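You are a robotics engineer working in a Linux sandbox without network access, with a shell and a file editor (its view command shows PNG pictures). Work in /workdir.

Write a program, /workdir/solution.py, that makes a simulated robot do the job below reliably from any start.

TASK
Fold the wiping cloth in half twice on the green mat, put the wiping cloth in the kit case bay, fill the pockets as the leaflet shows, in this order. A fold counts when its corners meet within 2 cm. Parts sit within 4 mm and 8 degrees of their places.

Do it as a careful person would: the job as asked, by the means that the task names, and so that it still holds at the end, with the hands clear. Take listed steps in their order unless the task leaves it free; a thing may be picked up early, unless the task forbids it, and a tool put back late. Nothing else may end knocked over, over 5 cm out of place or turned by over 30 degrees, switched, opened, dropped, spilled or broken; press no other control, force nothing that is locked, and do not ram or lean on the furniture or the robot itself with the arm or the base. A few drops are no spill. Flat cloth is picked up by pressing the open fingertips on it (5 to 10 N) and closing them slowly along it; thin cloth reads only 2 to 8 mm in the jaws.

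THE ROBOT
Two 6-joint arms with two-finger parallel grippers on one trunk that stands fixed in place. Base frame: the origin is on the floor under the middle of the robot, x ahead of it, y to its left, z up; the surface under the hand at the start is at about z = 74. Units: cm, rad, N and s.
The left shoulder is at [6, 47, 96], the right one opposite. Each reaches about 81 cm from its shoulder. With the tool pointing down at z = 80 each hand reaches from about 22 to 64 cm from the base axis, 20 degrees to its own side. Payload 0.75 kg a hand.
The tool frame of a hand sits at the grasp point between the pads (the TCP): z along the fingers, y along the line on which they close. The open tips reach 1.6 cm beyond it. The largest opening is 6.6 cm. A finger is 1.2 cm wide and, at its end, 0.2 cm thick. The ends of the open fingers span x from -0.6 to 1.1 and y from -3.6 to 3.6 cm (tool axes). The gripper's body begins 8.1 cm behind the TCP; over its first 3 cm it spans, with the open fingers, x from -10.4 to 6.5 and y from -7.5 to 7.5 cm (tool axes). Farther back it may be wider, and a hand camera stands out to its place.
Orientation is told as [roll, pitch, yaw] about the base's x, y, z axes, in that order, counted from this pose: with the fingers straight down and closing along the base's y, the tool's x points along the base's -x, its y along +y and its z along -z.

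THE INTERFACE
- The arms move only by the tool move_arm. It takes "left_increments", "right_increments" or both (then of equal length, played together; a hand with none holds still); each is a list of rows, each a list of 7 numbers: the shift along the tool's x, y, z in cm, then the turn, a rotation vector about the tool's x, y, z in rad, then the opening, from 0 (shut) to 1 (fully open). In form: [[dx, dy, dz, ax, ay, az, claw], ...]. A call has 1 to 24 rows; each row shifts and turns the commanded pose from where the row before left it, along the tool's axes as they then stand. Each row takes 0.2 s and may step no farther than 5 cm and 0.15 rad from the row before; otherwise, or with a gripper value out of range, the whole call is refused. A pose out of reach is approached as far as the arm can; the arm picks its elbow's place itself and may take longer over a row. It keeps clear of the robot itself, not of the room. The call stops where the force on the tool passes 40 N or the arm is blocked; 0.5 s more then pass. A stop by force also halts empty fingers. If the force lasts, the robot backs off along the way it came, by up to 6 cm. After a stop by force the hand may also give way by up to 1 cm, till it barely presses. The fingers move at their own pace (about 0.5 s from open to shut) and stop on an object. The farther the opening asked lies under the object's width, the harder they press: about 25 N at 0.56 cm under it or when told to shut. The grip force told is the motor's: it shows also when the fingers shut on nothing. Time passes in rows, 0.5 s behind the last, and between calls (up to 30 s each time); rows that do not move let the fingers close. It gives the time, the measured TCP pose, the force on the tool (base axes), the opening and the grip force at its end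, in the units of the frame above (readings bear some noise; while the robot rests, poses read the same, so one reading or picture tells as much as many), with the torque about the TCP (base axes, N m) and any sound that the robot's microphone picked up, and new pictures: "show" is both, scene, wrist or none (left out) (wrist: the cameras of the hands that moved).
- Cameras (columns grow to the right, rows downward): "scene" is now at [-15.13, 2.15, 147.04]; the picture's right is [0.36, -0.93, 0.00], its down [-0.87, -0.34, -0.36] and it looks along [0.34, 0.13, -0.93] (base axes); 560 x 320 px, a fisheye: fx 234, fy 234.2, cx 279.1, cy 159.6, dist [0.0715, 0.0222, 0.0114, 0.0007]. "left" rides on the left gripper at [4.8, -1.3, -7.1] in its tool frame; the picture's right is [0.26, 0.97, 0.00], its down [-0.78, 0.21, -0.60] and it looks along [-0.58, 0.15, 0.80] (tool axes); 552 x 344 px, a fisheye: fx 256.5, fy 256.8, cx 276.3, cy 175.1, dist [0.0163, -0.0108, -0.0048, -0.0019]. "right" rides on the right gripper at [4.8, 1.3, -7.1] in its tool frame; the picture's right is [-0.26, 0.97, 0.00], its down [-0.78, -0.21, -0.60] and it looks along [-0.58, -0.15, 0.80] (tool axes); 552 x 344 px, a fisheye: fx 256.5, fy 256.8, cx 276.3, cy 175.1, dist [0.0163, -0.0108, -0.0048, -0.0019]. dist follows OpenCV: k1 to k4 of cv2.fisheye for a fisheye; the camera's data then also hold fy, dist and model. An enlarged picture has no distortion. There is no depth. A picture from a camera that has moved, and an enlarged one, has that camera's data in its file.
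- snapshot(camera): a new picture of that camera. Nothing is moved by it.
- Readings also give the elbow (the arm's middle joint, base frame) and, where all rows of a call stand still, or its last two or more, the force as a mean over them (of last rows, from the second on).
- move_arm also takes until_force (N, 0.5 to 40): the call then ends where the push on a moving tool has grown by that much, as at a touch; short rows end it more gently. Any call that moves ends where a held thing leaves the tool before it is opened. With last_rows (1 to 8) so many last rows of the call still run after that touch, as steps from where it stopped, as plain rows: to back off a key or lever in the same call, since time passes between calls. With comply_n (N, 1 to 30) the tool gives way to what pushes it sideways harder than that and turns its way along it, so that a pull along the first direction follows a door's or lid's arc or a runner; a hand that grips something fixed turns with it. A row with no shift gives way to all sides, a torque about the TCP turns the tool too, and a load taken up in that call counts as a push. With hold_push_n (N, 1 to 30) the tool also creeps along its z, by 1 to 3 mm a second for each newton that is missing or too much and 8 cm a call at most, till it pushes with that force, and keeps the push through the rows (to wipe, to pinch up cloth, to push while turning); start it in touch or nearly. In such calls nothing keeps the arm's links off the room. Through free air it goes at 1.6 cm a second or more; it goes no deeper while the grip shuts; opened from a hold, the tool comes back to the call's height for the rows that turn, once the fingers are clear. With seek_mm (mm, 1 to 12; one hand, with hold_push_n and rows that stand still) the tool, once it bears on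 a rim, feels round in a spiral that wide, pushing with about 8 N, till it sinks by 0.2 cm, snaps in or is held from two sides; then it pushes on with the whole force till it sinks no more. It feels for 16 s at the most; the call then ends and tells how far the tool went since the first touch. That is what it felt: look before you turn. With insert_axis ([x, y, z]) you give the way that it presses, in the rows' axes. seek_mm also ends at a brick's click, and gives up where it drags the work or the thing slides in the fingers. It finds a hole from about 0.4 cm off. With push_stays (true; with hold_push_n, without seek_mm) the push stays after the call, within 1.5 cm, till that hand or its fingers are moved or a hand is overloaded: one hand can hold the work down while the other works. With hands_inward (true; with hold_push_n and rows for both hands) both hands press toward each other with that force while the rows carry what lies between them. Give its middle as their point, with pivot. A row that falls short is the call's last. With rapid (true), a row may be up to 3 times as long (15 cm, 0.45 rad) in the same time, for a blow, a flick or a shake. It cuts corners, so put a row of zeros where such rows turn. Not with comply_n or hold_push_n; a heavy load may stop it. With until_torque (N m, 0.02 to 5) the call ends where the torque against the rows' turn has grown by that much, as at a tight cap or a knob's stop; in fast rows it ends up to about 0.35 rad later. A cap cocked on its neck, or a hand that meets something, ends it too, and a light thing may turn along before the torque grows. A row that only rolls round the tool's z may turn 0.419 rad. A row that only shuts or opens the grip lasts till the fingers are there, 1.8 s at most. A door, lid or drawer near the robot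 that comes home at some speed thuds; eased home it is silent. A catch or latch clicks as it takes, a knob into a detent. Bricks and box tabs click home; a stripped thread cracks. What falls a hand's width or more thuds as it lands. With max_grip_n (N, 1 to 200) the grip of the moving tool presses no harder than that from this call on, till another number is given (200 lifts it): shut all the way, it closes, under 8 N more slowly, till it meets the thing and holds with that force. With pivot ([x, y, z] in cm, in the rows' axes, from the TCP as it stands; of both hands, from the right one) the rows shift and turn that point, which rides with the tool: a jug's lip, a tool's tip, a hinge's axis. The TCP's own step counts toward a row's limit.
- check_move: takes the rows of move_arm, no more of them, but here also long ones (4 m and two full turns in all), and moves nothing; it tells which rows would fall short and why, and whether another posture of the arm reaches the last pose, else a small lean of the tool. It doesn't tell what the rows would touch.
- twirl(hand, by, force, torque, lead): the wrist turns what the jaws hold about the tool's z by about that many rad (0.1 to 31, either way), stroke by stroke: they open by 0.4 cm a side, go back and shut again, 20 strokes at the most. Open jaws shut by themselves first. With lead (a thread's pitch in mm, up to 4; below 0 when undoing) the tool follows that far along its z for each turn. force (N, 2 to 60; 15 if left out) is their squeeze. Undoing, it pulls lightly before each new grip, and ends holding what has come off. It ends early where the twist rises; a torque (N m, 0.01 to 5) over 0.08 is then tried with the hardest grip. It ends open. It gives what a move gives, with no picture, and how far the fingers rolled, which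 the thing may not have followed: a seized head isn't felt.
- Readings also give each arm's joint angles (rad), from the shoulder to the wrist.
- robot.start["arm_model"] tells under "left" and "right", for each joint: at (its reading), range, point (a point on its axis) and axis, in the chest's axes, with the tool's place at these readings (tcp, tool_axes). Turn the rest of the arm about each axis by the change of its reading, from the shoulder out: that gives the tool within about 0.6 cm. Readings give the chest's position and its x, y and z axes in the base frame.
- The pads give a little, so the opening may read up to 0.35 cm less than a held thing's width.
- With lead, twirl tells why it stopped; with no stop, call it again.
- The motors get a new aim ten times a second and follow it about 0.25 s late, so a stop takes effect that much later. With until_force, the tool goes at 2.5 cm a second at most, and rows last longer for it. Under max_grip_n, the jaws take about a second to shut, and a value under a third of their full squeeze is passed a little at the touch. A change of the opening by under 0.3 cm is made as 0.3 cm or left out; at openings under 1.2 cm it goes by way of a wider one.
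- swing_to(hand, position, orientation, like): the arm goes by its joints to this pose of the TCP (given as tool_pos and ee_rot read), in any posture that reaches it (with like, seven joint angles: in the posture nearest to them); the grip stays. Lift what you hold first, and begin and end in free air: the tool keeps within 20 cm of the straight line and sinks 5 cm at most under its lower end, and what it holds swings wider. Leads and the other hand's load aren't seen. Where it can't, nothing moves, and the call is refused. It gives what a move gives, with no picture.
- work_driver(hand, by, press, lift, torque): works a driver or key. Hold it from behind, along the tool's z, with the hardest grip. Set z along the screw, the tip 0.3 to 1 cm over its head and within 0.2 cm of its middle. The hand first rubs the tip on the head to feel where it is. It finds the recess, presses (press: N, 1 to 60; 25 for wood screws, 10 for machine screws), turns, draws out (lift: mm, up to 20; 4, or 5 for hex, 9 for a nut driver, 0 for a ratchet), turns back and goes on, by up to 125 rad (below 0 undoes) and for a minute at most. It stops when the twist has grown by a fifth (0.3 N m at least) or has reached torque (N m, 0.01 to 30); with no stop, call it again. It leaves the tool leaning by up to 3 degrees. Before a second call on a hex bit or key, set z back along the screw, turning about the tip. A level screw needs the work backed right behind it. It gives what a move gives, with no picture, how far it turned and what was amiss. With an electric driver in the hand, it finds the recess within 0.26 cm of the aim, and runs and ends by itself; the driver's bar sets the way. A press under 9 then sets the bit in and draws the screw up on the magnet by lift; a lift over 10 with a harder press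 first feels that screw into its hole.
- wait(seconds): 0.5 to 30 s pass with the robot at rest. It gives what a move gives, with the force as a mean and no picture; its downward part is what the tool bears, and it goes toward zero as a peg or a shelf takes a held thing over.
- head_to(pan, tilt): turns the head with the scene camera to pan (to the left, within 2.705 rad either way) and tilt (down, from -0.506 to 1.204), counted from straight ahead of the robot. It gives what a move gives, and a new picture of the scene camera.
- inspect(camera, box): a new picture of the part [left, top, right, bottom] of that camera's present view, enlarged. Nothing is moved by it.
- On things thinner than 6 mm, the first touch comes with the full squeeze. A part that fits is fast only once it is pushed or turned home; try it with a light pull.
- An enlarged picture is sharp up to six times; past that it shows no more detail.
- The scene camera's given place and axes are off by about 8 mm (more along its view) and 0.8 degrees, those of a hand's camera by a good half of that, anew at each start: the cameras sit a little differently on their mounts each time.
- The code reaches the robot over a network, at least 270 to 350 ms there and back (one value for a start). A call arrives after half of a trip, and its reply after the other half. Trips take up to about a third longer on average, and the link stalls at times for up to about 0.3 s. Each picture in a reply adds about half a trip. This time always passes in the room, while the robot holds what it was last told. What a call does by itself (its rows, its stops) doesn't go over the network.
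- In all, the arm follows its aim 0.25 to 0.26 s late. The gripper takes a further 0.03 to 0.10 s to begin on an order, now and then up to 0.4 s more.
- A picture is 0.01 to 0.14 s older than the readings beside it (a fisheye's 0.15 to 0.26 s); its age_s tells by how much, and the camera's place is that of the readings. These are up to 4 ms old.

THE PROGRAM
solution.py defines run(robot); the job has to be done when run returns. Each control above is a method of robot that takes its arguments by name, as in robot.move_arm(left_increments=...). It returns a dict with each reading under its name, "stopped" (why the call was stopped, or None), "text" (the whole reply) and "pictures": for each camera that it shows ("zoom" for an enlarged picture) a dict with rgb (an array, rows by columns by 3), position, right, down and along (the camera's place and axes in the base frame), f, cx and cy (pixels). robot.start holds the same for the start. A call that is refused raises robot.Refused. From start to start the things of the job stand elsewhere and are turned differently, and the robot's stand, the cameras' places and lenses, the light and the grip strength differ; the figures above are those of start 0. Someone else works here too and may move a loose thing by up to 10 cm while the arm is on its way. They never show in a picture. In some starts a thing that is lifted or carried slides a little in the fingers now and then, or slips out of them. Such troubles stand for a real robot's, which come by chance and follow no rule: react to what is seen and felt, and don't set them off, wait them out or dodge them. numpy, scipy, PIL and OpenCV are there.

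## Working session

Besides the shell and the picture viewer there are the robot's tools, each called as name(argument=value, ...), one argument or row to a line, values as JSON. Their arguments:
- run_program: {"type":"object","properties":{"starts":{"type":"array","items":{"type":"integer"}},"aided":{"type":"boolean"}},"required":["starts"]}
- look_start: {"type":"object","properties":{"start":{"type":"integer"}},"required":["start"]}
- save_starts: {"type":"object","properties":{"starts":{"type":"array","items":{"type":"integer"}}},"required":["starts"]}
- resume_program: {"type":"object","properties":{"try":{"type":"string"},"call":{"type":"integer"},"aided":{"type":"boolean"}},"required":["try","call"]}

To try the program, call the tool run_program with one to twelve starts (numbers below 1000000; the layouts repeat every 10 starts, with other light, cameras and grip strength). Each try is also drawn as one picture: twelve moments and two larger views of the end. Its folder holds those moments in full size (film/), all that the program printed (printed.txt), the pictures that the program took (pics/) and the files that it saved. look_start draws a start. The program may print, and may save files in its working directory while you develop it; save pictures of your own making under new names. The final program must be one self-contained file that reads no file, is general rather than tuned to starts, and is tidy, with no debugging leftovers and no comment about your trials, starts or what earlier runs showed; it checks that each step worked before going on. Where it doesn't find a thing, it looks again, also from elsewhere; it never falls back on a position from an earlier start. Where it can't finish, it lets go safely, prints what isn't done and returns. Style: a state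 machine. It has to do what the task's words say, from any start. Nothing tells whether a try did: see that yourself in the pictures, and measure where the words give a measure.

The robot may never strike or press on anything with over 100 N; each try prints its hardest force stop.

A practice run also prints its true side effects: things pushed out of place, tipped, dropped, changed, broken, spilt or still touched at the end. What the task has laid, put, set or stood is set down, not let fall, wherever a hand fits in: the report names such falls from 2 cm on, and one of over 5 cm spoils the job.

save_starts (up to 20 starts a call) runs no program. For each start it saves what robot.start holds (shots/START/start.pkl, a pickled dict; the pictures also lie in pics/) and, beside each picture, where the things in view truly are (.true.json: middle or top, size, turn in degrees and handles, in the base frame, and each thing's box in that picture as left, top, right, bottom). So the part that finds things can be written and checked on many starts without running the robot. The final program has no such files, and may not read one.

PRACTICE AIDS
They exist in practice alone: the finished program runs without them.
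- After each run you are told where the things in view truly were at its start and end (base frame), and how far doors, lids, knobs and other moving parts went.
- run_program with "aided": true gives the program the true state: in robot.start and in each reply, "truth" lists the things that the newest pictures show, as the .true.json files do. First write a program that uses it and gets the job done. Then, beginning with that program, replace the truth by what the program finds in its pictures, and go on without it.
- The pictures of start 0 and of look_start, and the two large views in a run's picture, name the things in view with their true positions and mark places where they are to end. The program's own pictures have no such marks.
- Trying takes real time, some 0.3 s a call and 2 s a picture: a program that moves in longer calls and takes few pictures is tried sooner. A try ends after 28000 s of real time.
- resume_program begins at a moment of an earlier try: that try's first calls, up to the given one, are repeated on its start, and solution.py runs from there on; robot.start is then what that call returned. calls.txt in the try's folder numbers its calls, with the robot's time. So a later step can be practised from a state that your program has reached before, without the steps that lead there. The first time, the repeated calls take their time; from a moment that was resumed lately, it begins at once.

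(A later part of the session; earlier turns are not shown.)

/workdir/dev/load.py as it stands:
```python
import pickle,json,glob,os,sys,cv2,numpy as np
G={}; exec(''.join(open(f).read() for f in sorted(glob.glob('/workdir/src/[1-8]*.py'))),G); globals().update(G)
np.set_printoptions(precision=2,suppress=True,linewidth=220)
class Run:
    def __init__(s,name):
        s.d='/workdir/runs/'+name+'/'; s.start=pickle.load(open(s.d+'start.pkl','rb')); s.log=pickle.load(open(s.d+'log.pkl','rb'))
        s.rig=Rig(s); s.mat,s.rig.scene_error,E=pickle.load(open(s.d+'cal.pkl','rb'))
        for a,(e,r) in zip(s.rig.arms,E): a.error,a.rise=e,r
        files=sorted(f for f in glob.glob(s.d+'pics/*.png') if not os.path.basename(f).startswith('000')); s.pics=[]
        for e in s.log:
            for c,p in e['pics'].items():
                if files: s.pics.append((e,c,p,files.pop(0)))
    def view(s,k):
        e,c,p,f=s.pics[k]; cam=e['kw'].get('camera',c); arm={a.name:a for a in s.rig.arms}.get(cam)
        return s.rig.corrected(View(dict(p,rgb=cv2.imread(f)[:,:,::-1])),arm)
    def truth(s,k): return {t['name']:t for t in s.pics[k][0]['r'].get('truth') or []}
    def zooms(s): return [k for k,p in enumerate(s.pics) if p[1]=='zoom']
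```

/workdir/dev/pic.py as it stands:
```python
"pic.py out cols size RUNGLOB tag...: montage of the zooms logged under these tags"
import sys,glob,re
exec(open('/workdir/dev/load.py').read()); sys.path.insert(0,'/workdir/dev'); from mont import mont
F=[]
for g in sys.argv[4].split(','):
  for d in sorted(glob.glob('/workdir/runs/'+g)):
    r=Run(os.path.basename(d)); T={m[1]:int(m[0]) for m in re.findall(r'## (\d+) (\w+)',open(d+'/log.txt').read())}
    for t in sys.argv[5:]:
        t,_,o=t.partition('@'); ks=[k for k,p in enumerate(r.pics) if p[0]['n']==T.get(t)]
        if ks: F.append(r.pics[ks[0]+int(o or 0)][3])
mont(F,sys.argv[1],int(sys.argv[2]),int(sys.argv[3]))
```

```bash
cd /workdir; python3 dev/pic.py view/a.png 7 280 '039_start1,039_start12,039_start78,039_start106' under run shut lift2 hang laid2 fold2
```

```text
(no output)
```

View /workdir/view/a.png

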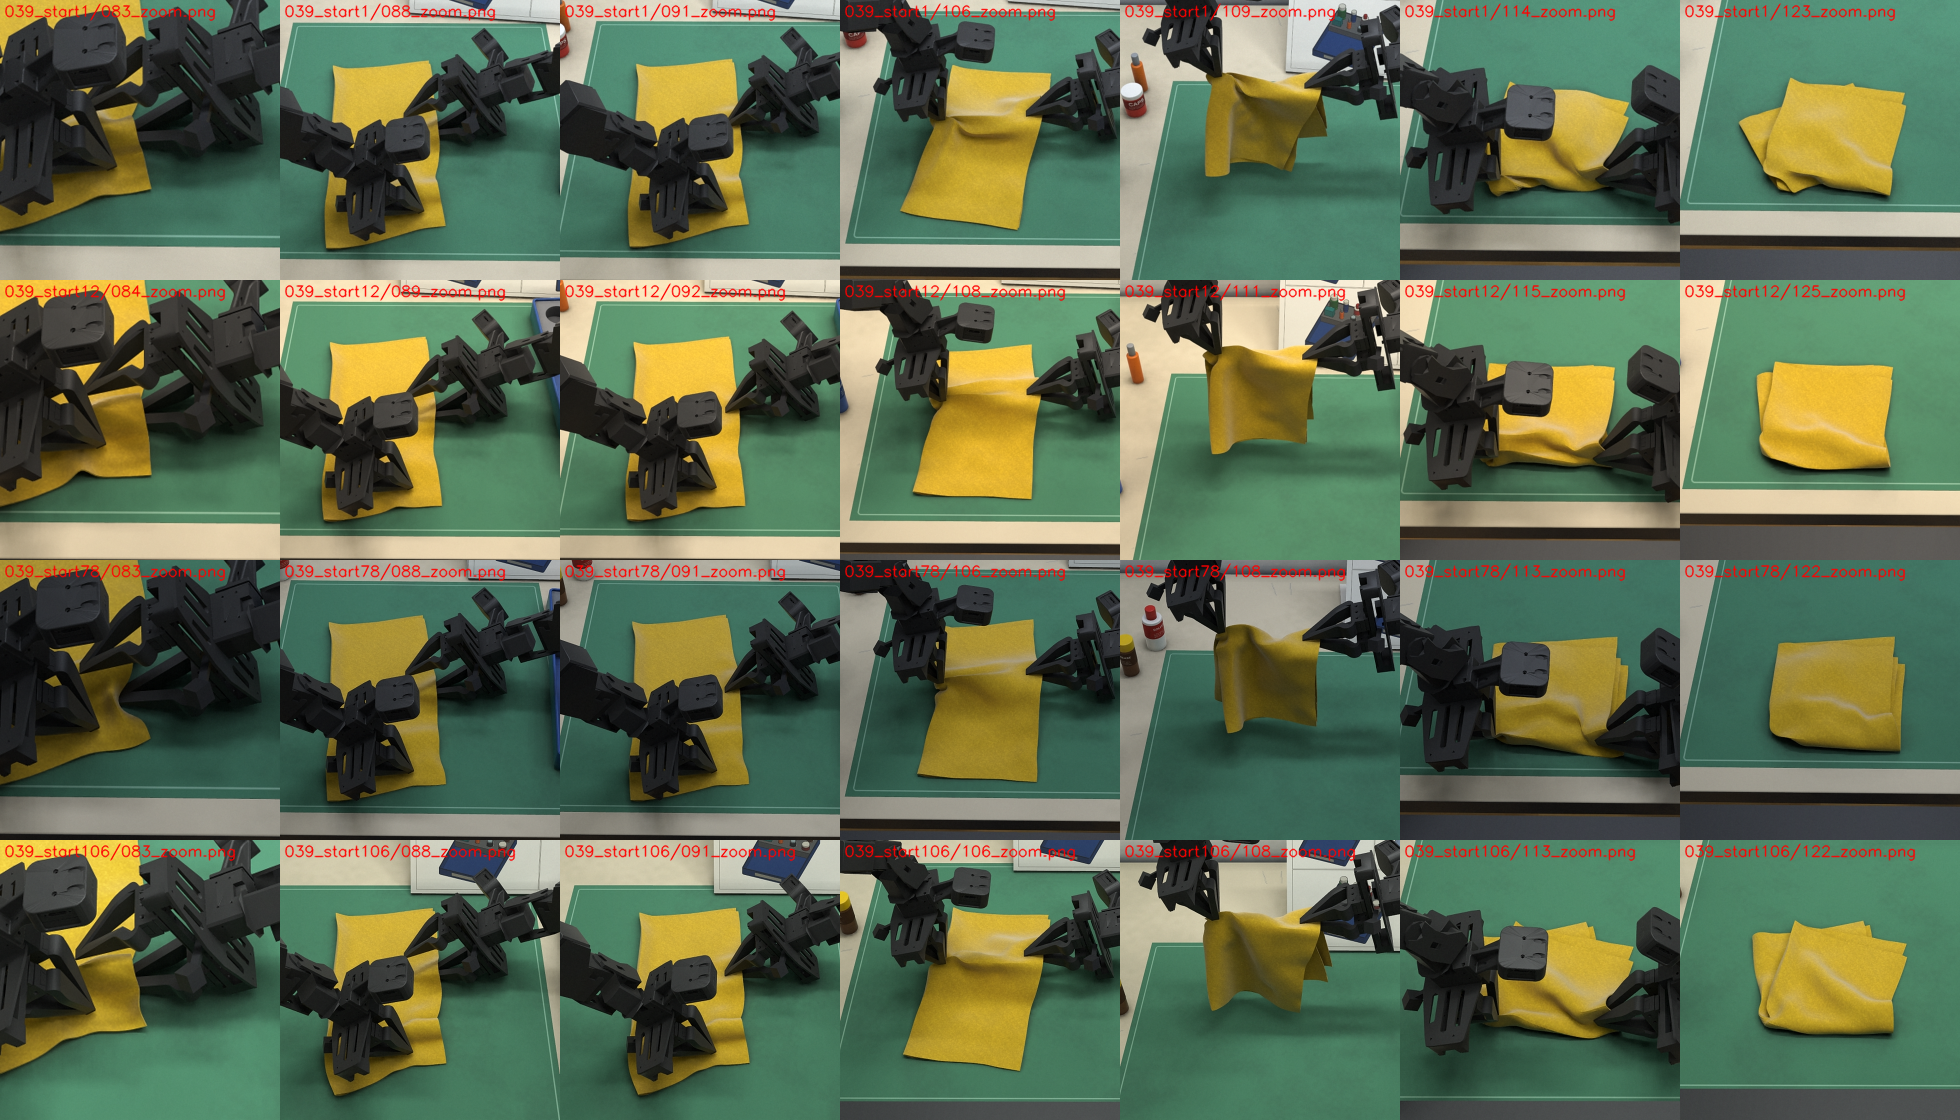

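```bash
cd /workdir; ls dev; for f in dev/old_cloth_03*.py; do echo == $f; grep -A1 "^def " $f | grep -v "^--" | paste - - | cut -c1-220 | tail -n +12; done
```

```text
a1.py
a2.py
a3.py
a4.py
an6.py
base.py
build.sh
cal.pkl
common.py
dry.py
e1.py
e10.py
e11.py
e12.py
e13.py
e14.py
e15.py
e16.py
e17.py
e18.py
e19.py
e2.py
e20.py
e3.py
e4.py
e5.py
e6.py
e7.py
e8.py
e9.py
f1.py
g1.py
k.py
kin.py
load.py
m.sh
mont.py
off.py
old_cloth_031.py
old_cloth_032.py
old_cloth_033.py
old_cloth_034.py
old_cloth_035.py
old_cloth_037.py
overview.py
pic.py
prim.py
prim2.py
prim3.py
prim4.py
prim5.py
prim6.py
prim7.py
prim8.py
res.py
s.sh
spy.py
st.py
sum.sh
t_cal.py
vis0.py
xlib.py
== dev/old_cloth_031.py
def smooth(rig, cloth):	    """Strokes the upper half flat: one fingertip toward the open corner, then the other along the hem."""
def twist(rig, centre, goal, angle):	    """Turns and shifts the folded cloth under the right hand's open fingertips."""
def draw_into_bay(rig, cloth, bay, entry, half):	    """Takes the folded cloth by its spine and draws it over the case's rim, so that it never hangs."""
== dev/old_cloth_032.py
def shovel(rig, edge, out):	    """Slips a finger of the right hand under the cloth's edge, while the left hand holds the cloth down, and shuts."""
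def draw_into_bay(rig, cloth, bay, entry, half):	    """Takes the folded cloth by its spine and draws it over the case's rim, so that it never hangs."""
== dev/old_cloth_033.py
def twist(rig, centre, goal, angle):	    """Turns and shifts the folded cloth under the open fingertips of the nearer hand."""
def shovel(rig, edge, out):	    """Slips a finger of the right hand under the cloth's edge, while the left hand holds the cloth down, and shuts."""
def draw_into_bay(rig, cloth, bay, entry, half):	    """Takes the folded cloth by its spine and draws it over the case's rim, so that it never hangs."""
== dev/old_cloth_034.py
def push_up_ruck(rig, cloth, span, base):	    """Pushes the strip's halves toward each other under a fingertip each, so that both layers rise between them."""
def fold_by_hanging(rig, cloth, goal, insets, opening, force, side=0.0, lead=0.4, shift=0.0, first=0.0):	    """Lifts the cloth by the middle of its sides, so that its halves hang together, and lays it down so."""
def twist(rig, centre, goal, angle):	    """Turns and shifts the folded cloth under the open fingertips of the nearer hand."""
def shovel(rig, edge, out):	    """Slips a finger of the right hand under the cloth's edge, while the left hand holds the cloth down, and shuts."""
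def draw_into_bay(rig, cloth, bay, entry, half):	    """Takes the folded cloth by its spine and draws it over the case's rim, so that it never hangs."""
== dev/old_cloth_035.py
def laying_path(drop, low):	    """Stations (way back, height, share of the final lean) that lay down a cloth hanging by this much."""
def pinch_plan(spot, R, opening=4.4):	    return [(tipped(at(spot, TABLE + 0.15 + 0.5 * abs(R[2, 0])), R), gap) for gap in closing_gaps(opening)]
def fold_by_hanging(rig, cloth, goal):	    """Lifts the cloth by the middle of its sides, so that its halves hang together, and lays it down so."""
def fold_over_finger(rig, cloth, goal):	    """Hangs the strip over a finger at its open side and from a pinch at its spine, and lays it down so."""
def twist(rig, centre, goal, angle):	    """Turns and shifts the folded cloth under the open fingertips of the nearer hand."""
def shovel(rig, edge, out):	    """Slips a finger of the right hand under the cloth's edge, while the left hand holds the cloth down, and shuts."""
def draw_into_bay(rig, cloth, bay, entry, half):	    """Takes the folded cloth by its spine and draws it over the case's rim, so that it never hangs."""
== dev/old_cloth_037.py
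def laying_path(drop, low):	    """Stations (way back, height, share of the final lean) that lay down a cloth hanging by this much."""
def pinch_plan(spot, R, opening=4.4):	    return [(tipped(at(spot, TABLE + 0.15 + 0.5 * abs(R[2, 0])), R), gap) for gap in closing_gaps(opening)]
def fold_by_hanging(rig, cloth, goal):	    """Lifts the cloth by the middle of its sides, so that its halves hang together, and lays it down so."""
def flat_hand(tip, inward, roll, gap, most=1.05):	    """The pose that lies as flat as the table lets it, with the lower fingertip (or the shut tips) at this point."""
def raise_arch(rig, edge, inward):	    """Pushes the cloth's edge in with one finger of the left hand, so that all layers arch up between its fingers."""
def grip_arch(rig, mouth, inward):	    """Slips a finger of the right hand into the arch and shuts on its crown."""
def fold_by_turning(rig, cloth, farthest):	    """Turns the strip's near half over like a page. Its open side is on the right."""
def twist(rig, centre, goal, angle):	    """Turns and shifts the folded cloth under the open fingertips of the nearer hand."""
def shovel(rig, edge, out):	    """Slips a finger of the right hand under the cloth's edge, while the left hand holds the cloth down, and shuts."""
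def draw_into_bay(rig, cloth, bay, entry, half):	    """Takes the folded cloth by its spine and draws it over the case's rim, so that it never hangs."""
```

```bash
cd /workdir; for r in 026 027 028 029 030 031 032 033 034 035 036 037 038; do echo == $r; for d in runs/${r}_start*; do v=$(grep -m1 "^VAR" $d/log.txt | cut -c5-120 | tr -d "' "); m=$(grep "^MISS2" $d/log.txt | tail -1 | grep -o "pairs.*"); [ -n "$m" ] && echo "${d#runs/} $m $v"; done | sort -k12 | head -12 | cut -c1-170; done 2>/dev/null | tail -n 110
```

```text
029_start35 pairs [10.4  0.8 11.6  3. ] diag [12.4  2.7] xy 12.3 {op2:4.2,hem:4.6,mode:scoop,face:array([1.,0.,0.]),inset3:8}
029_start46 pairs [2.8 1.4 1.4 1. ] diag [2.3 2.2] xy 2.7 {op2:3.8,hem:4.2,mode:scoop,face:array([1.,0.,0.]),inset3:8}
029_start1 pairs [2.1 0.7 2.6 1. ] diag [3.1 0.6] xy 2.8 {op2:4.2,hem:4.6,mode:scoop,inset3:5}
029_start80 pairs [1.  1.  2.3 3. ] diag [3.1 2.2] xy 3.1 {op2:3.4,hem:3.8,mode:along,inset3:6,op3:6.0,deep3:1.2}
029_start91 pairs [2.7 1.  2.7 1. ] diag [3.5 0.7] xy 3.5 {op2:4.2,hem:4.6,mode:across,inset3:6,op3:6.6,deep3:2.5}
029_start68 pairs [3.8 0.9 6.  3. ] diag [5.9 2.9] xy 5.9 {op2:4.2,hem:4.6,mode:along,inset3:6,op3:6.0,deep3:1.2}
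029_start115 pairs [21.9  1.2 22.2  1.8] diag [22.7  1.9] xy 22.7 {op2:3.4,hem:3.8,mode:across,inset3:6,op3:6.6,deep3:2.5}
029_start57 pairs [1.4 0.7 1.5 1.3] diag [1.9 0.9] xy 1.6 {op2:3.4,hem:3.8,mode:scoop,face:array([1.,0.,0.]),inset3:8}
029_start23 pairs [1.3 2.6 4.3 2.2] diag [3.1 3.7] xy 4.2 {op2:3.4,hem:3.8,mode:scoop,inset3:5}
029_start79 pairs [3.2 0.5 2.4 1.1] diag [2.8 1.5] xy 3.0 {op2:3.8,hem:4.2,mode:along,inset3:6,op3:6.0,deep3:1.2}
== 030
030_start211 pairs [1.8 1.1 2.3 1. ] diag [2.7 1.3] xy 2.5 {single:1,inset:5,op2:4.6,hem:3.6,side:0.2,op3:6.6,high3:6.8,lead3:0.65}PS
030_start222 pairs [3.5 1.  2.8 0.7] diag [3.8 1. ] xy 3.7 {single:1,inset:7.5,op2:4.6,hem:3.6,side:0.2,op3:4.5,high3:20,lead3:0.3}PS
030_start233 pairs [1.8 0.7 1.8 1.9] diag [1.7 2.6] xy 2.3 {inset:4,op2:4.2,hem:3.4,op3:4.5,high3:6.8,lead3:0.3}PS
030_start279 pairs [2.2 0.5 2.4 3.6] diag [2.8 3.5] xy 2.8 {inset:4,op2:4.2,hem:3.4,op3:4.5,high3:6.8,lead3:0.65}SI
030_start316 pairs [4.5 0.6 2.3 2.2] diag [2.6 2.8] xy 4.1 {inset:4,op2:4.2,hem:3.4,op3:6.6,high3:6.8,lead3:0.65}IP
030_start281 pairs [2.5 0.7 2.5 0.6] diag [2.9 0.9] xy 2.2 {op2:3.8,hem:3.2,op3:4.5,high3:20,lead3:0.3}IP
030_start201 pairs [1.5 0.7 1.1 0.8] diag [1.2 1.4] xy 1.4 {op2:3.8,hem:3.2,op3:4.5,high3:6.8,lead3:0.65}PS
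030_start245 pairs [16.1  1.  14.5  2.1] diag [15.5  2.8] xy 16.1 {op2:3.8,hem:3.2,op3:6.6,high3:6.8,lead3:0.65}SI
030_start256 pairs [22.1  1.3 23.   1.7] diag [21.9  1.7] xy 23.0 {single:1,inset:5,op2:4.6,hem:3.6,side:0.2,op3:4.5,high3:20,lead3:0.3}SI
030_start293 pairs [2.2 1.  2.5 2.3] diag [2.2 3.2] xy 3.1 {single:1,inset:5,op2:4.6,hem:3.6,side:0.2,op3:4.5,high3:6.8,lead3:0.3}IP
030_start268 pairs [4.1 0.7 2.7 2.7] diag [3.2 3.2] xy 4.1 {single:1,inset:7.5,op2:4.6,hem:3.6,side:0.2,op3:4.5,high3:6.8,lead3:0.3}SI
030_start305 pairs [1.9 0.8 1.8 1.1] diag [2.2 1.5] xy 1.7 {single:1,inset:7.5,op2:4.6,hem:3.6,side:0.2,op3:4.5,high3:6.8,lead3:0.65}IP
== 031
031_start611 pairs [3.7 0.8 3.1 0.7] diag [3.7 1. ] xy 3.4 {op2:5.2,hem:4.6000000000000005,thick2:0.08,force2:7,iron:4,strokes:((12,10),(6.5,5.3),(2
031_start713 pairs [3.9 1.2 2.4 1. ] diag [3.2 2.2] xy 3.5 {op2:5.2,hem:4.6000000000000005,thick2:0.2,force2:12,iron:2,strokes:((12,10),(6.5,5.3),(2
031_start689 pairs [1.5 0.6 2.6 1.9] diag [2.9 1.8] xy 2.3 {op2:4.4,hem:3.8000000000000003,thick2:0.08,force2:12,iron:2,strokes:((12,10),(6.5,5.3),(
031_start645 pairs [0.9 0.9 2.5 2.6] diag [3.1 2.3] xy 2.3 {op2:4.4,hem:3.8000000000000003,thick2:0.08,force2:12,iron:2,strokes:((13,6),(7,2.5),(2.2
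031_start600 pairs [1.6 1.4 2.  3.5] diag [2.8 3.2] xy 2.5 {op2:4.4,hem:3.8000000000000003,thick2:0.08,force2:7,iron:2,strokes:((12,10),(6.5,5.3),(2
031_start701 pairs [1.3 0.8 5.  4.5] diag [5.7 3.8] xy 5.4 {op2:4.4,hem:3.8000000000000003,thick2:0.2,force2:12,iron:4,strokes:((12,10),(6.5,5.3),(2
031_start667 pairs [13.8  1.  13.5  1.8] diag [14.5  1.9] xy 14.4 {op2:4.4,hem:3.8000000000000003,thick2:0.2,force2:12,iron:4,strokes:((13,6),(7,2.5),(2.2,
031_start622 pairs [1.7 1.1 1.  0.5] diag [1.9 1.1] xy 1.9 {op2:4.4,hem:3.8000000000000003,thick2:0.2,force2:7,iron:4,strokes:((12,10),(6.5,5.3),(2.
031_start690 pairs [3.1 0.8 3.  0.6] diag [3.6 0.8] xy 3.1 {op2:5.2,hem:4.6000000000000005,thick2:0.08,force2:12,iron:4,strokes:((12,10),(6.5,5.3),(
031_start656 pairs [2.3 0.9 2.3 1.2] diag [2.3 1.9] xy 1.9 {op2:5.2,hem:4.6000000000000005,thick2:0.08,force2:12,iron:4,strokes:((13,6),(7,2.5),(2.2
031_start678 pairs [3.2 1.2 2.2 0.6] diag [3.  1.6] xy 2.7 {op2:5.2,hem:4.6000000000000005,thick2:0.2,force2:12,iron:2,strokes:((13,6),(7,2.5),(2.2,
031_start633 pairs [1.8 1.1 2.6 1.6] diag [2.3 2.5] xy 2.5 {op2:5.2,hem:4.6000000000000005,thick2:0.2,force2:7,iron:2,strokes:((12,10),(6.5,5.3),(2.
== 032
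032_start777 pairs [ 6.4 10.6  5.8  4.9] diag [10.2  9.3] xy 10.6 {op2:6.4,force2:8,insets:(2.0,3.2),shift1:0,spin:1,arm:11,leadin:5,skew1:0,pin:6
032_start822 pairs [ 5.4 12.7  6.1  7.9] diag [13.3  7.4] xy 13.3 {op2:4.6,force2:7,insets:(2.0,1.6),shift1:0.8,spin:1,arm:13,leadin:3,skew1:0.015,p
032_start755 pairs [ 9.4 10.2  6.4  5.8] diag [14.7  6.8] xy 14.7 {op2:6.4,force2:16,insets:(2.0,2.3),shift1:0,spin:1,arm:13,leadin:0,skew1:-0.015,p
032_start743 pairs [ 4.4 15.   8.5  8.6] diag [12.8 10.5] xy 14.9 {op2:4.6,force2:16,insets:(2.0,2.3),shift1:0,spin:1,arm:13,leadin:5,skew1:-0.015,p
032_start766 pairs [ 9.3 12.9  6.5  8.1] diag [16.4  8.7] xy 16.4 {op2:4.6,force2:8,insets:(2.0,3.2),shift1:0,spin:1,arm:11,leadin:3,skew1:0,pin:4
032_start811 pairs [16.9 14.8  6.3  1.6] diag [15.3 16. ] xy 16.9 {op2:6.0,force2:7,insets:(2.0,1.2),shift1:0.8,spin:1,arm:11,leadin:0,skew1:0.015,p
032_start788 pairs [15.9 16.7  3.8  5.4] diag [20.1 12.9] xy 20.1 {op2:4.6,force2:16,insets:(2.0,3.2),shift1:0,spin:1,arm:13,leadin:0,skew1:0,pin:
032_start800 pairs [19.2 15.3 12.3  1.3] diag [18.1 16.6] xy 19.2 {op2:4.6,force2:7,insets:(2.0,1.2),shift1:0.8,spin:1,arm:11,leadin:5,skew1:0.015,p
032_start833 pairs [8.  8.2 1.4 1.9] diag [9.4 6.9] xy 9.4 {op2:6.0,force2:7,insets:(2.0,1.6),shift1:0.8,spin:1,arm:13,leadin:5,skew1:0.015,p
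032_start799 pairs [4.7 5.1 4.3 4.7] diag [9.4 0.4] xy 9.4 {op2:6.4,force2:16,insets:(2.0,3.2),shift1:0,spin:1,arm:13,leadin:3,skew1:0,pin:
== 033
033_start67 pairs [ 9.8  2.8 10.4  1.6] diag [10.   4.4] xy 10.4 {op2:5.0,force2:10,low:1.2,sweep:0,side:0.5,facing:1,pin:7,under:2.8,saw:0.7,ra
033_start23 pairs [ 9.8  2.2 10.9  0.2] diag [9.8 2.3] xy 10.9 {op2:5.0,force2:7,low:1.2,sweep:1.5,side:0.5,facing:1,pin:7,under:2.8,saw:0,ram
033_start56 pairs [10.5 17.5 11.4  1.3] diag [ 9.6 18.7] xy 18.7 {op2:5.0,force2:7,low:2.0,sweep:1.5,side:0.17,facing:-1,pin:5,under:2.8,saw:0.7,
033_start78 pairs [14.5 12.7 14.8  1.1] diag [14.1 13.5] xy 14.8 {op2:4.4,force2:10,low:1.2,sweep:0,side:0.17,facing:-1,pin:7,under:2.8,saw:0.7,
033_start101 pairs [4.9 1.1 3.6 3.2] diag [2.6 2.7] xy 4.9 {op2:4.4,force2:10,low:2.0,sweep:0,side:0.5,facing:1,pin:7,under:2.8,saw:0,ramp
033_start12 pairs [14.7 22.3 12.   0.7] diag [14.1 22.9] xy 22.9 {op2:4.4,force2:7,low:1.2,sweep:0,side:0.17,facing:-1,pin:5,under:2.8,saw:0,ram
033_start45 pairs [17.  19.1 10.2  1.4] diag [15.8 19.8] xy 19.7 {op2:4.4,force2:7,low:2.0,sweep:0,side:0.5,facing:1,pin:5,under:2.8,saw:0.7,ram
033_start89 pairs [11.3  2.1  4.2  9.2] diag [3.7 8.3] xy 11.3 {op2:5.0,force2:10,low:1.2,sweep:1.5,side:0.5,facing:1,pin:5,under:2.8,saw:0,ra
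033_start94 pairs [6.7 1.5 2.5 6.4] diag [1. 6.] xy 6.7 {op2:5.0,force2:10,low:2.0,sweep:0,side:0.17,facing:-1,pin:5,under:2.8,saw:0,ra
033_start1 pairs [3.2 0.8 4.2 2.2] diag [4.9 1.4] xy 4.9 {op2:5.0,force2:7,low:1.2,sweep:0,side:0.5,facing:1,pin:5,under:2.8,saw:0,ramp
== 034
034_start1 pairs [ 9.4 15.2  4.5  5.6] diag [14.1 11.8] xy 15.2 {span:4.3,base:2.9,op2:5.8,fr:4,f2:6,first:0,pin:5,under:2.8,saw:0,ramp:1.05,
034_start92 pairs [12.2 16.   9.1  4.5] diag [16.2 13.9] xy 16.2 {span:0,op2:4.4,f2:7,first:4,pin:5,under:2.8,saw:0,ramp:1.05,down:3,hang3:1}
034_start101 pairs [2.6 0.6 2.8 0.8] diag [3.3 0.8] xy 3.3 {span:0,op2:6.4,f2:7,first:4,pin:5,under:2.8,saw:0,ramp:1.05,down:3,hang3:0}
034_start113 pairs [3.9 2.8 2.3 1.2] diag [2.8 3.3] xy 3.8 {span:0,op2:6.4,f2:7,first:6,pin:5,under:2.8,saw:0,ramp:1.05,down:3,hang3:1}
034_start89 pairs [2.3 1.2 3.7 2.3] diag [4.6 1.5] xy 4.6 {span:4.3,base:2.2,op2:4.6,fr:10,f2:6,first:0,pin:5,under:2.8,saw:0,ramp:1.05
034_start23 pairs [4.  0.7 3.5 1.7] diag [4.  1.3] xy 4.0 {span:4.3,base:2.2,op2:4.6,fr:4,f2:6,first:0,pin:5,under:2.8,saw:0,ramp:1.05,
034_start56 pairs [3.9 1.2 3.8 0.7] diag [4.7 0.7] xy 4.7 {span:4.3,base:2.2,op2:4.6,fr:7,f2:6,first:0,pin:5,under:2.8,saw:0,ramp:1.05,
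034_start67 pairs [2.1 1.2 3.7 2.7] diag [4.7 1.6] xy 4.7 {span:4.3,base:2.9,op2:5.8,fr:10,f2:6,first:0,pin:5,under:2.8,saw:0,ramp:1.05
034_start30 pairs [1.9 4.4 4.9 7.5] diag [9.3 3.1] xy 9.3 {span:4.3,base:2.9,op2:5.8,fr:7,f2:6,first:0,pin:5,under:2.8,saw:0,ramp:1.05,
034_start78 pairs [1.7 0.3 7.1 5.7] diag [7.4 5.4] xy 7.4 {span:6.3,base:4.2,op2:6.6,fr:10,f2:6,first:0,pin:5,under:2.8,saw:0,ramp:1.05
034_start45 pairs [5.  1.5 4.5 1.2] diag [5.9 0.7] xy 5.9 {span:6.3,base:4.2,op2:6.6,fr:7,f2:6,first:0,pin:5,under:2.8,saw:0,ramp:1.05,
== 035
035_start92 pairs [1.8 4.6 3.4 6.5] diag [7.7 2. ] xy 7.7 {air:1.35,low:1.6,roll:0.6,keep:1,f1:6,op1:4.4}
035_start45 pairs [13.  16.4 11.7  6.6] diag [18.9 14.2] xy 18.9 {air:1.0,low:1.6,roll:0,keep:0,f1:9,op1:4.4}
035_start89 pairs [1.7 1.7 4.1 4.3] diag [5.7 2.7] xy 5.7 {air:1.0,low:1.6,roll:0.6,keep:1,f1:12,op1:4.4}
035_start67 pairs [20.4 18.5 18.   7.6] diag [27.2 16.6] xy 27.2 {air:1.0,low:2.4,roll:0,keep:0,f1:6,op1:4.4}
035_start106 pairs [14.2 19.4  3.1  6.2] diag [20.2 13.8] xy 20.2 {air:1.0,low:2.4,roll:0.6,keep:1,f1:9,op1:4.4}
035_start56 pairs [15.2 22.8  9.   6.1] diag [20.2 19.7] xy 22.8 {air:1.35,low:1.6,roll:0,keep:0,f1:12,op1:4.4}
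035_start12 pairs [22.7 15.3 14.6 10.3] diag [29.5 11.6] xy 29.5 {air:1.35,low:1.6,roll:0,keep:1,f1:9,op1:4.4}
035_start78 pairs [1.3 0.7 7.9 8.3] diag [7.6 8.6] xy 8.6 {air:1.35,low:2.4,roll:0,keep:0,f1:9,op1:4.4}
035_start30 pairs [19.2 18.9 13.   9.5] diag [27.8 13.9] xy 27.8 {air:1.35,low:2.4,roll:0,keep:1,f1:6,op1:4.4}
035_start113 pairs [11.1 17.1 10.1 10.2] diag [21.4  9.6] xy 21.4 {air:1.35,low:2.4,roll:0.6,keep:1,f1:12,op1:4.4}
== 036
036_start1 pairs [2.6 1.7 4.  6. ] diag [4.  5.4] xy 5.9 {push:2.4,gap:4.0,hover:0.03,bias:0.02}
036_start67 pairs [ 1.  17.2 20.6  9.6] diag [ 9.2 20.2] xy 20.4 {push:2.4,gap:4.0,hover:0.08,bias:0.02}
036_start23 pairs [ 0.5 23.3 24.8  6.5] diag [ 6.  24.7] xy 24.8 {push:4.0,gap:4.0,hover:0.03,bias:0.02}
036_start106 pairs [0.9 1.9 7.9 7.7] diag [7.  8.4] xy 8.4 {push:3.2,gap:5.2,hover:0.08,bias:0.02}
036_start89 pairs [1.1 0.8 6.2 7.3] diag [6.5 6.9] xy 7.3 {push:4.0,gap:4.0,hover:0.08,bias:0.02}
== 037
037_start106 pairs [ 1.9 12.2 14.8 17.2] diag [16.2 14.4] xy 17.2 {push:3.6,inset:4.0,gap:5.2,hover:0.12,order:-1,low:2.8}
037_start67 pairs [ 5.5 18.6 17.6 15.2] diag [10.  17.4] xy 18.5 {push:3.6,inset:3.2,gap:5.2,hover:0.08,order:-1,low:2.8}
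037_start45 pairs [0.8 1.2 3.5 4.2] diag [3.5 4. ] xy 4.1 {push:3.6,inset:4.0,gap:4.2,hover:0.12,order:1,low:2.2}
037_start56 pairs [1.  2.  4.3 4. ] diag [3.3 4.7] xy 4.5 {push:4.4,inset:4.8,gap:4.2,hover:0.12,order:1,low:2.8}
037_start1 pairs [0.7 1.  2.1 1.2] diag [1.2 1.9] xy 2.0 {push:3.6,inset:3.2,gap:4.2,hover:0.08,order:1,low:2.2}
037_start23 pairs [1.6 2.6 4.4 3.1] diag [4.5 3.5] xy 4.4 {push:3.6,inset:4.8,gap:4.2,hover:0.08,order:-1,low:2.8}
037_start89 pairs [1.1 2.6 4.9 5.4] diag [4.8 5.1] xy 5.4 {push:3.6,inset:4.8,gap:5.2,hover:0.08,order:1,low:2.2}
037_start30 pairs [0.6 1.9 3.2 2.9] diag [2.4 3.7] xy 3.6 {push:4.4,inset:3.2,gap:4.2,hover:0.12,order:-1,low:2.2}
037_start78 pairs [4.  2.2 2.7 4.3] diag [3.  3.7] xy 4.0 {push:4.4,inset:4.0,gap:5.2,hover:0.08,order:-1,low:2.2}
037_start113 pairs [1.9 2.7 3.6 2.9] diag [1.6 3.9] xy 3.3 {push:4.4,inset:4.8,gap:5.2,hover:0.12,order:-1,low:2.2}
== 038
038_start23 pairs [18.4 16.8  6.7  2.6] diag [19.9 16. ] xy 19.9 {order:L,inset:7.5,drag:3,lift:6.5,op2:4.4}
038_start113 pairs [ 4.3  2.9 18.3 16.8] diag [20.8 14.5] xy 20.7 {order:L,inset:4.5,drag:5,lift:8,op2:5.2}
038_start45 pairs [2.  2.3 1.6 3.1] diag [3.3 1. ] xy 3.3 {order:LR,inset:4.5,drag:3,lift:3,op2:4.4}
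038_start106 pairs [6.7 5.7 4.6 4. ] diag [3.8 9.6] xy 9.6 {order:LR,inset:4.5,drag:5,lift:4.5,op2:4.4}
038_start78 pairs [3.5 3.6 6.2 6.6] diag [9.7 3. ] xy 9.7 {order:LR,inset:7.5,drag:5,lift:4.5,op2:5.2}
038_start1 pairs [ 8.5 27.4 22.3 13.4] diag [ 7.4 27.4] xy 27.4 {order:RL,inset:7.5,drag:3,lift:3,op2:4.4}
038_start89 pairs [10.3 15.5  2.6  5.7] diag [14.9 11.6] xy 15.5 {order:L,inset:7.5,drag:5,lift:6.5,op2:4.4}
038_start12 pairs [14.  12.7  4.4  2.6] diag [16.  10.5] xy 16.0 {order:LR,inset:7.5,drag:3,lift:3,op2:5.2}
038_start30 pairs [1.3 1.3 3.5 3.4] diag [4.3 2.3] xy 4.3 {order:RL,inset:4.5,drag:3,lift:3,op2:5.2}
038_start92 pairs [1.4 3.8 3.5 6.8] diag [6.1 3.6] xy 6.8 {order:RL,inset:4.5,drag:5,lift:3,op2:5.2}
038_start67 pairs [2.4 3.9 5.9 7.7] diag [9.8 3.8] xy 9.8 {order:RL,inset:7.5,drag:5,lift:3,op2:4.4}
```

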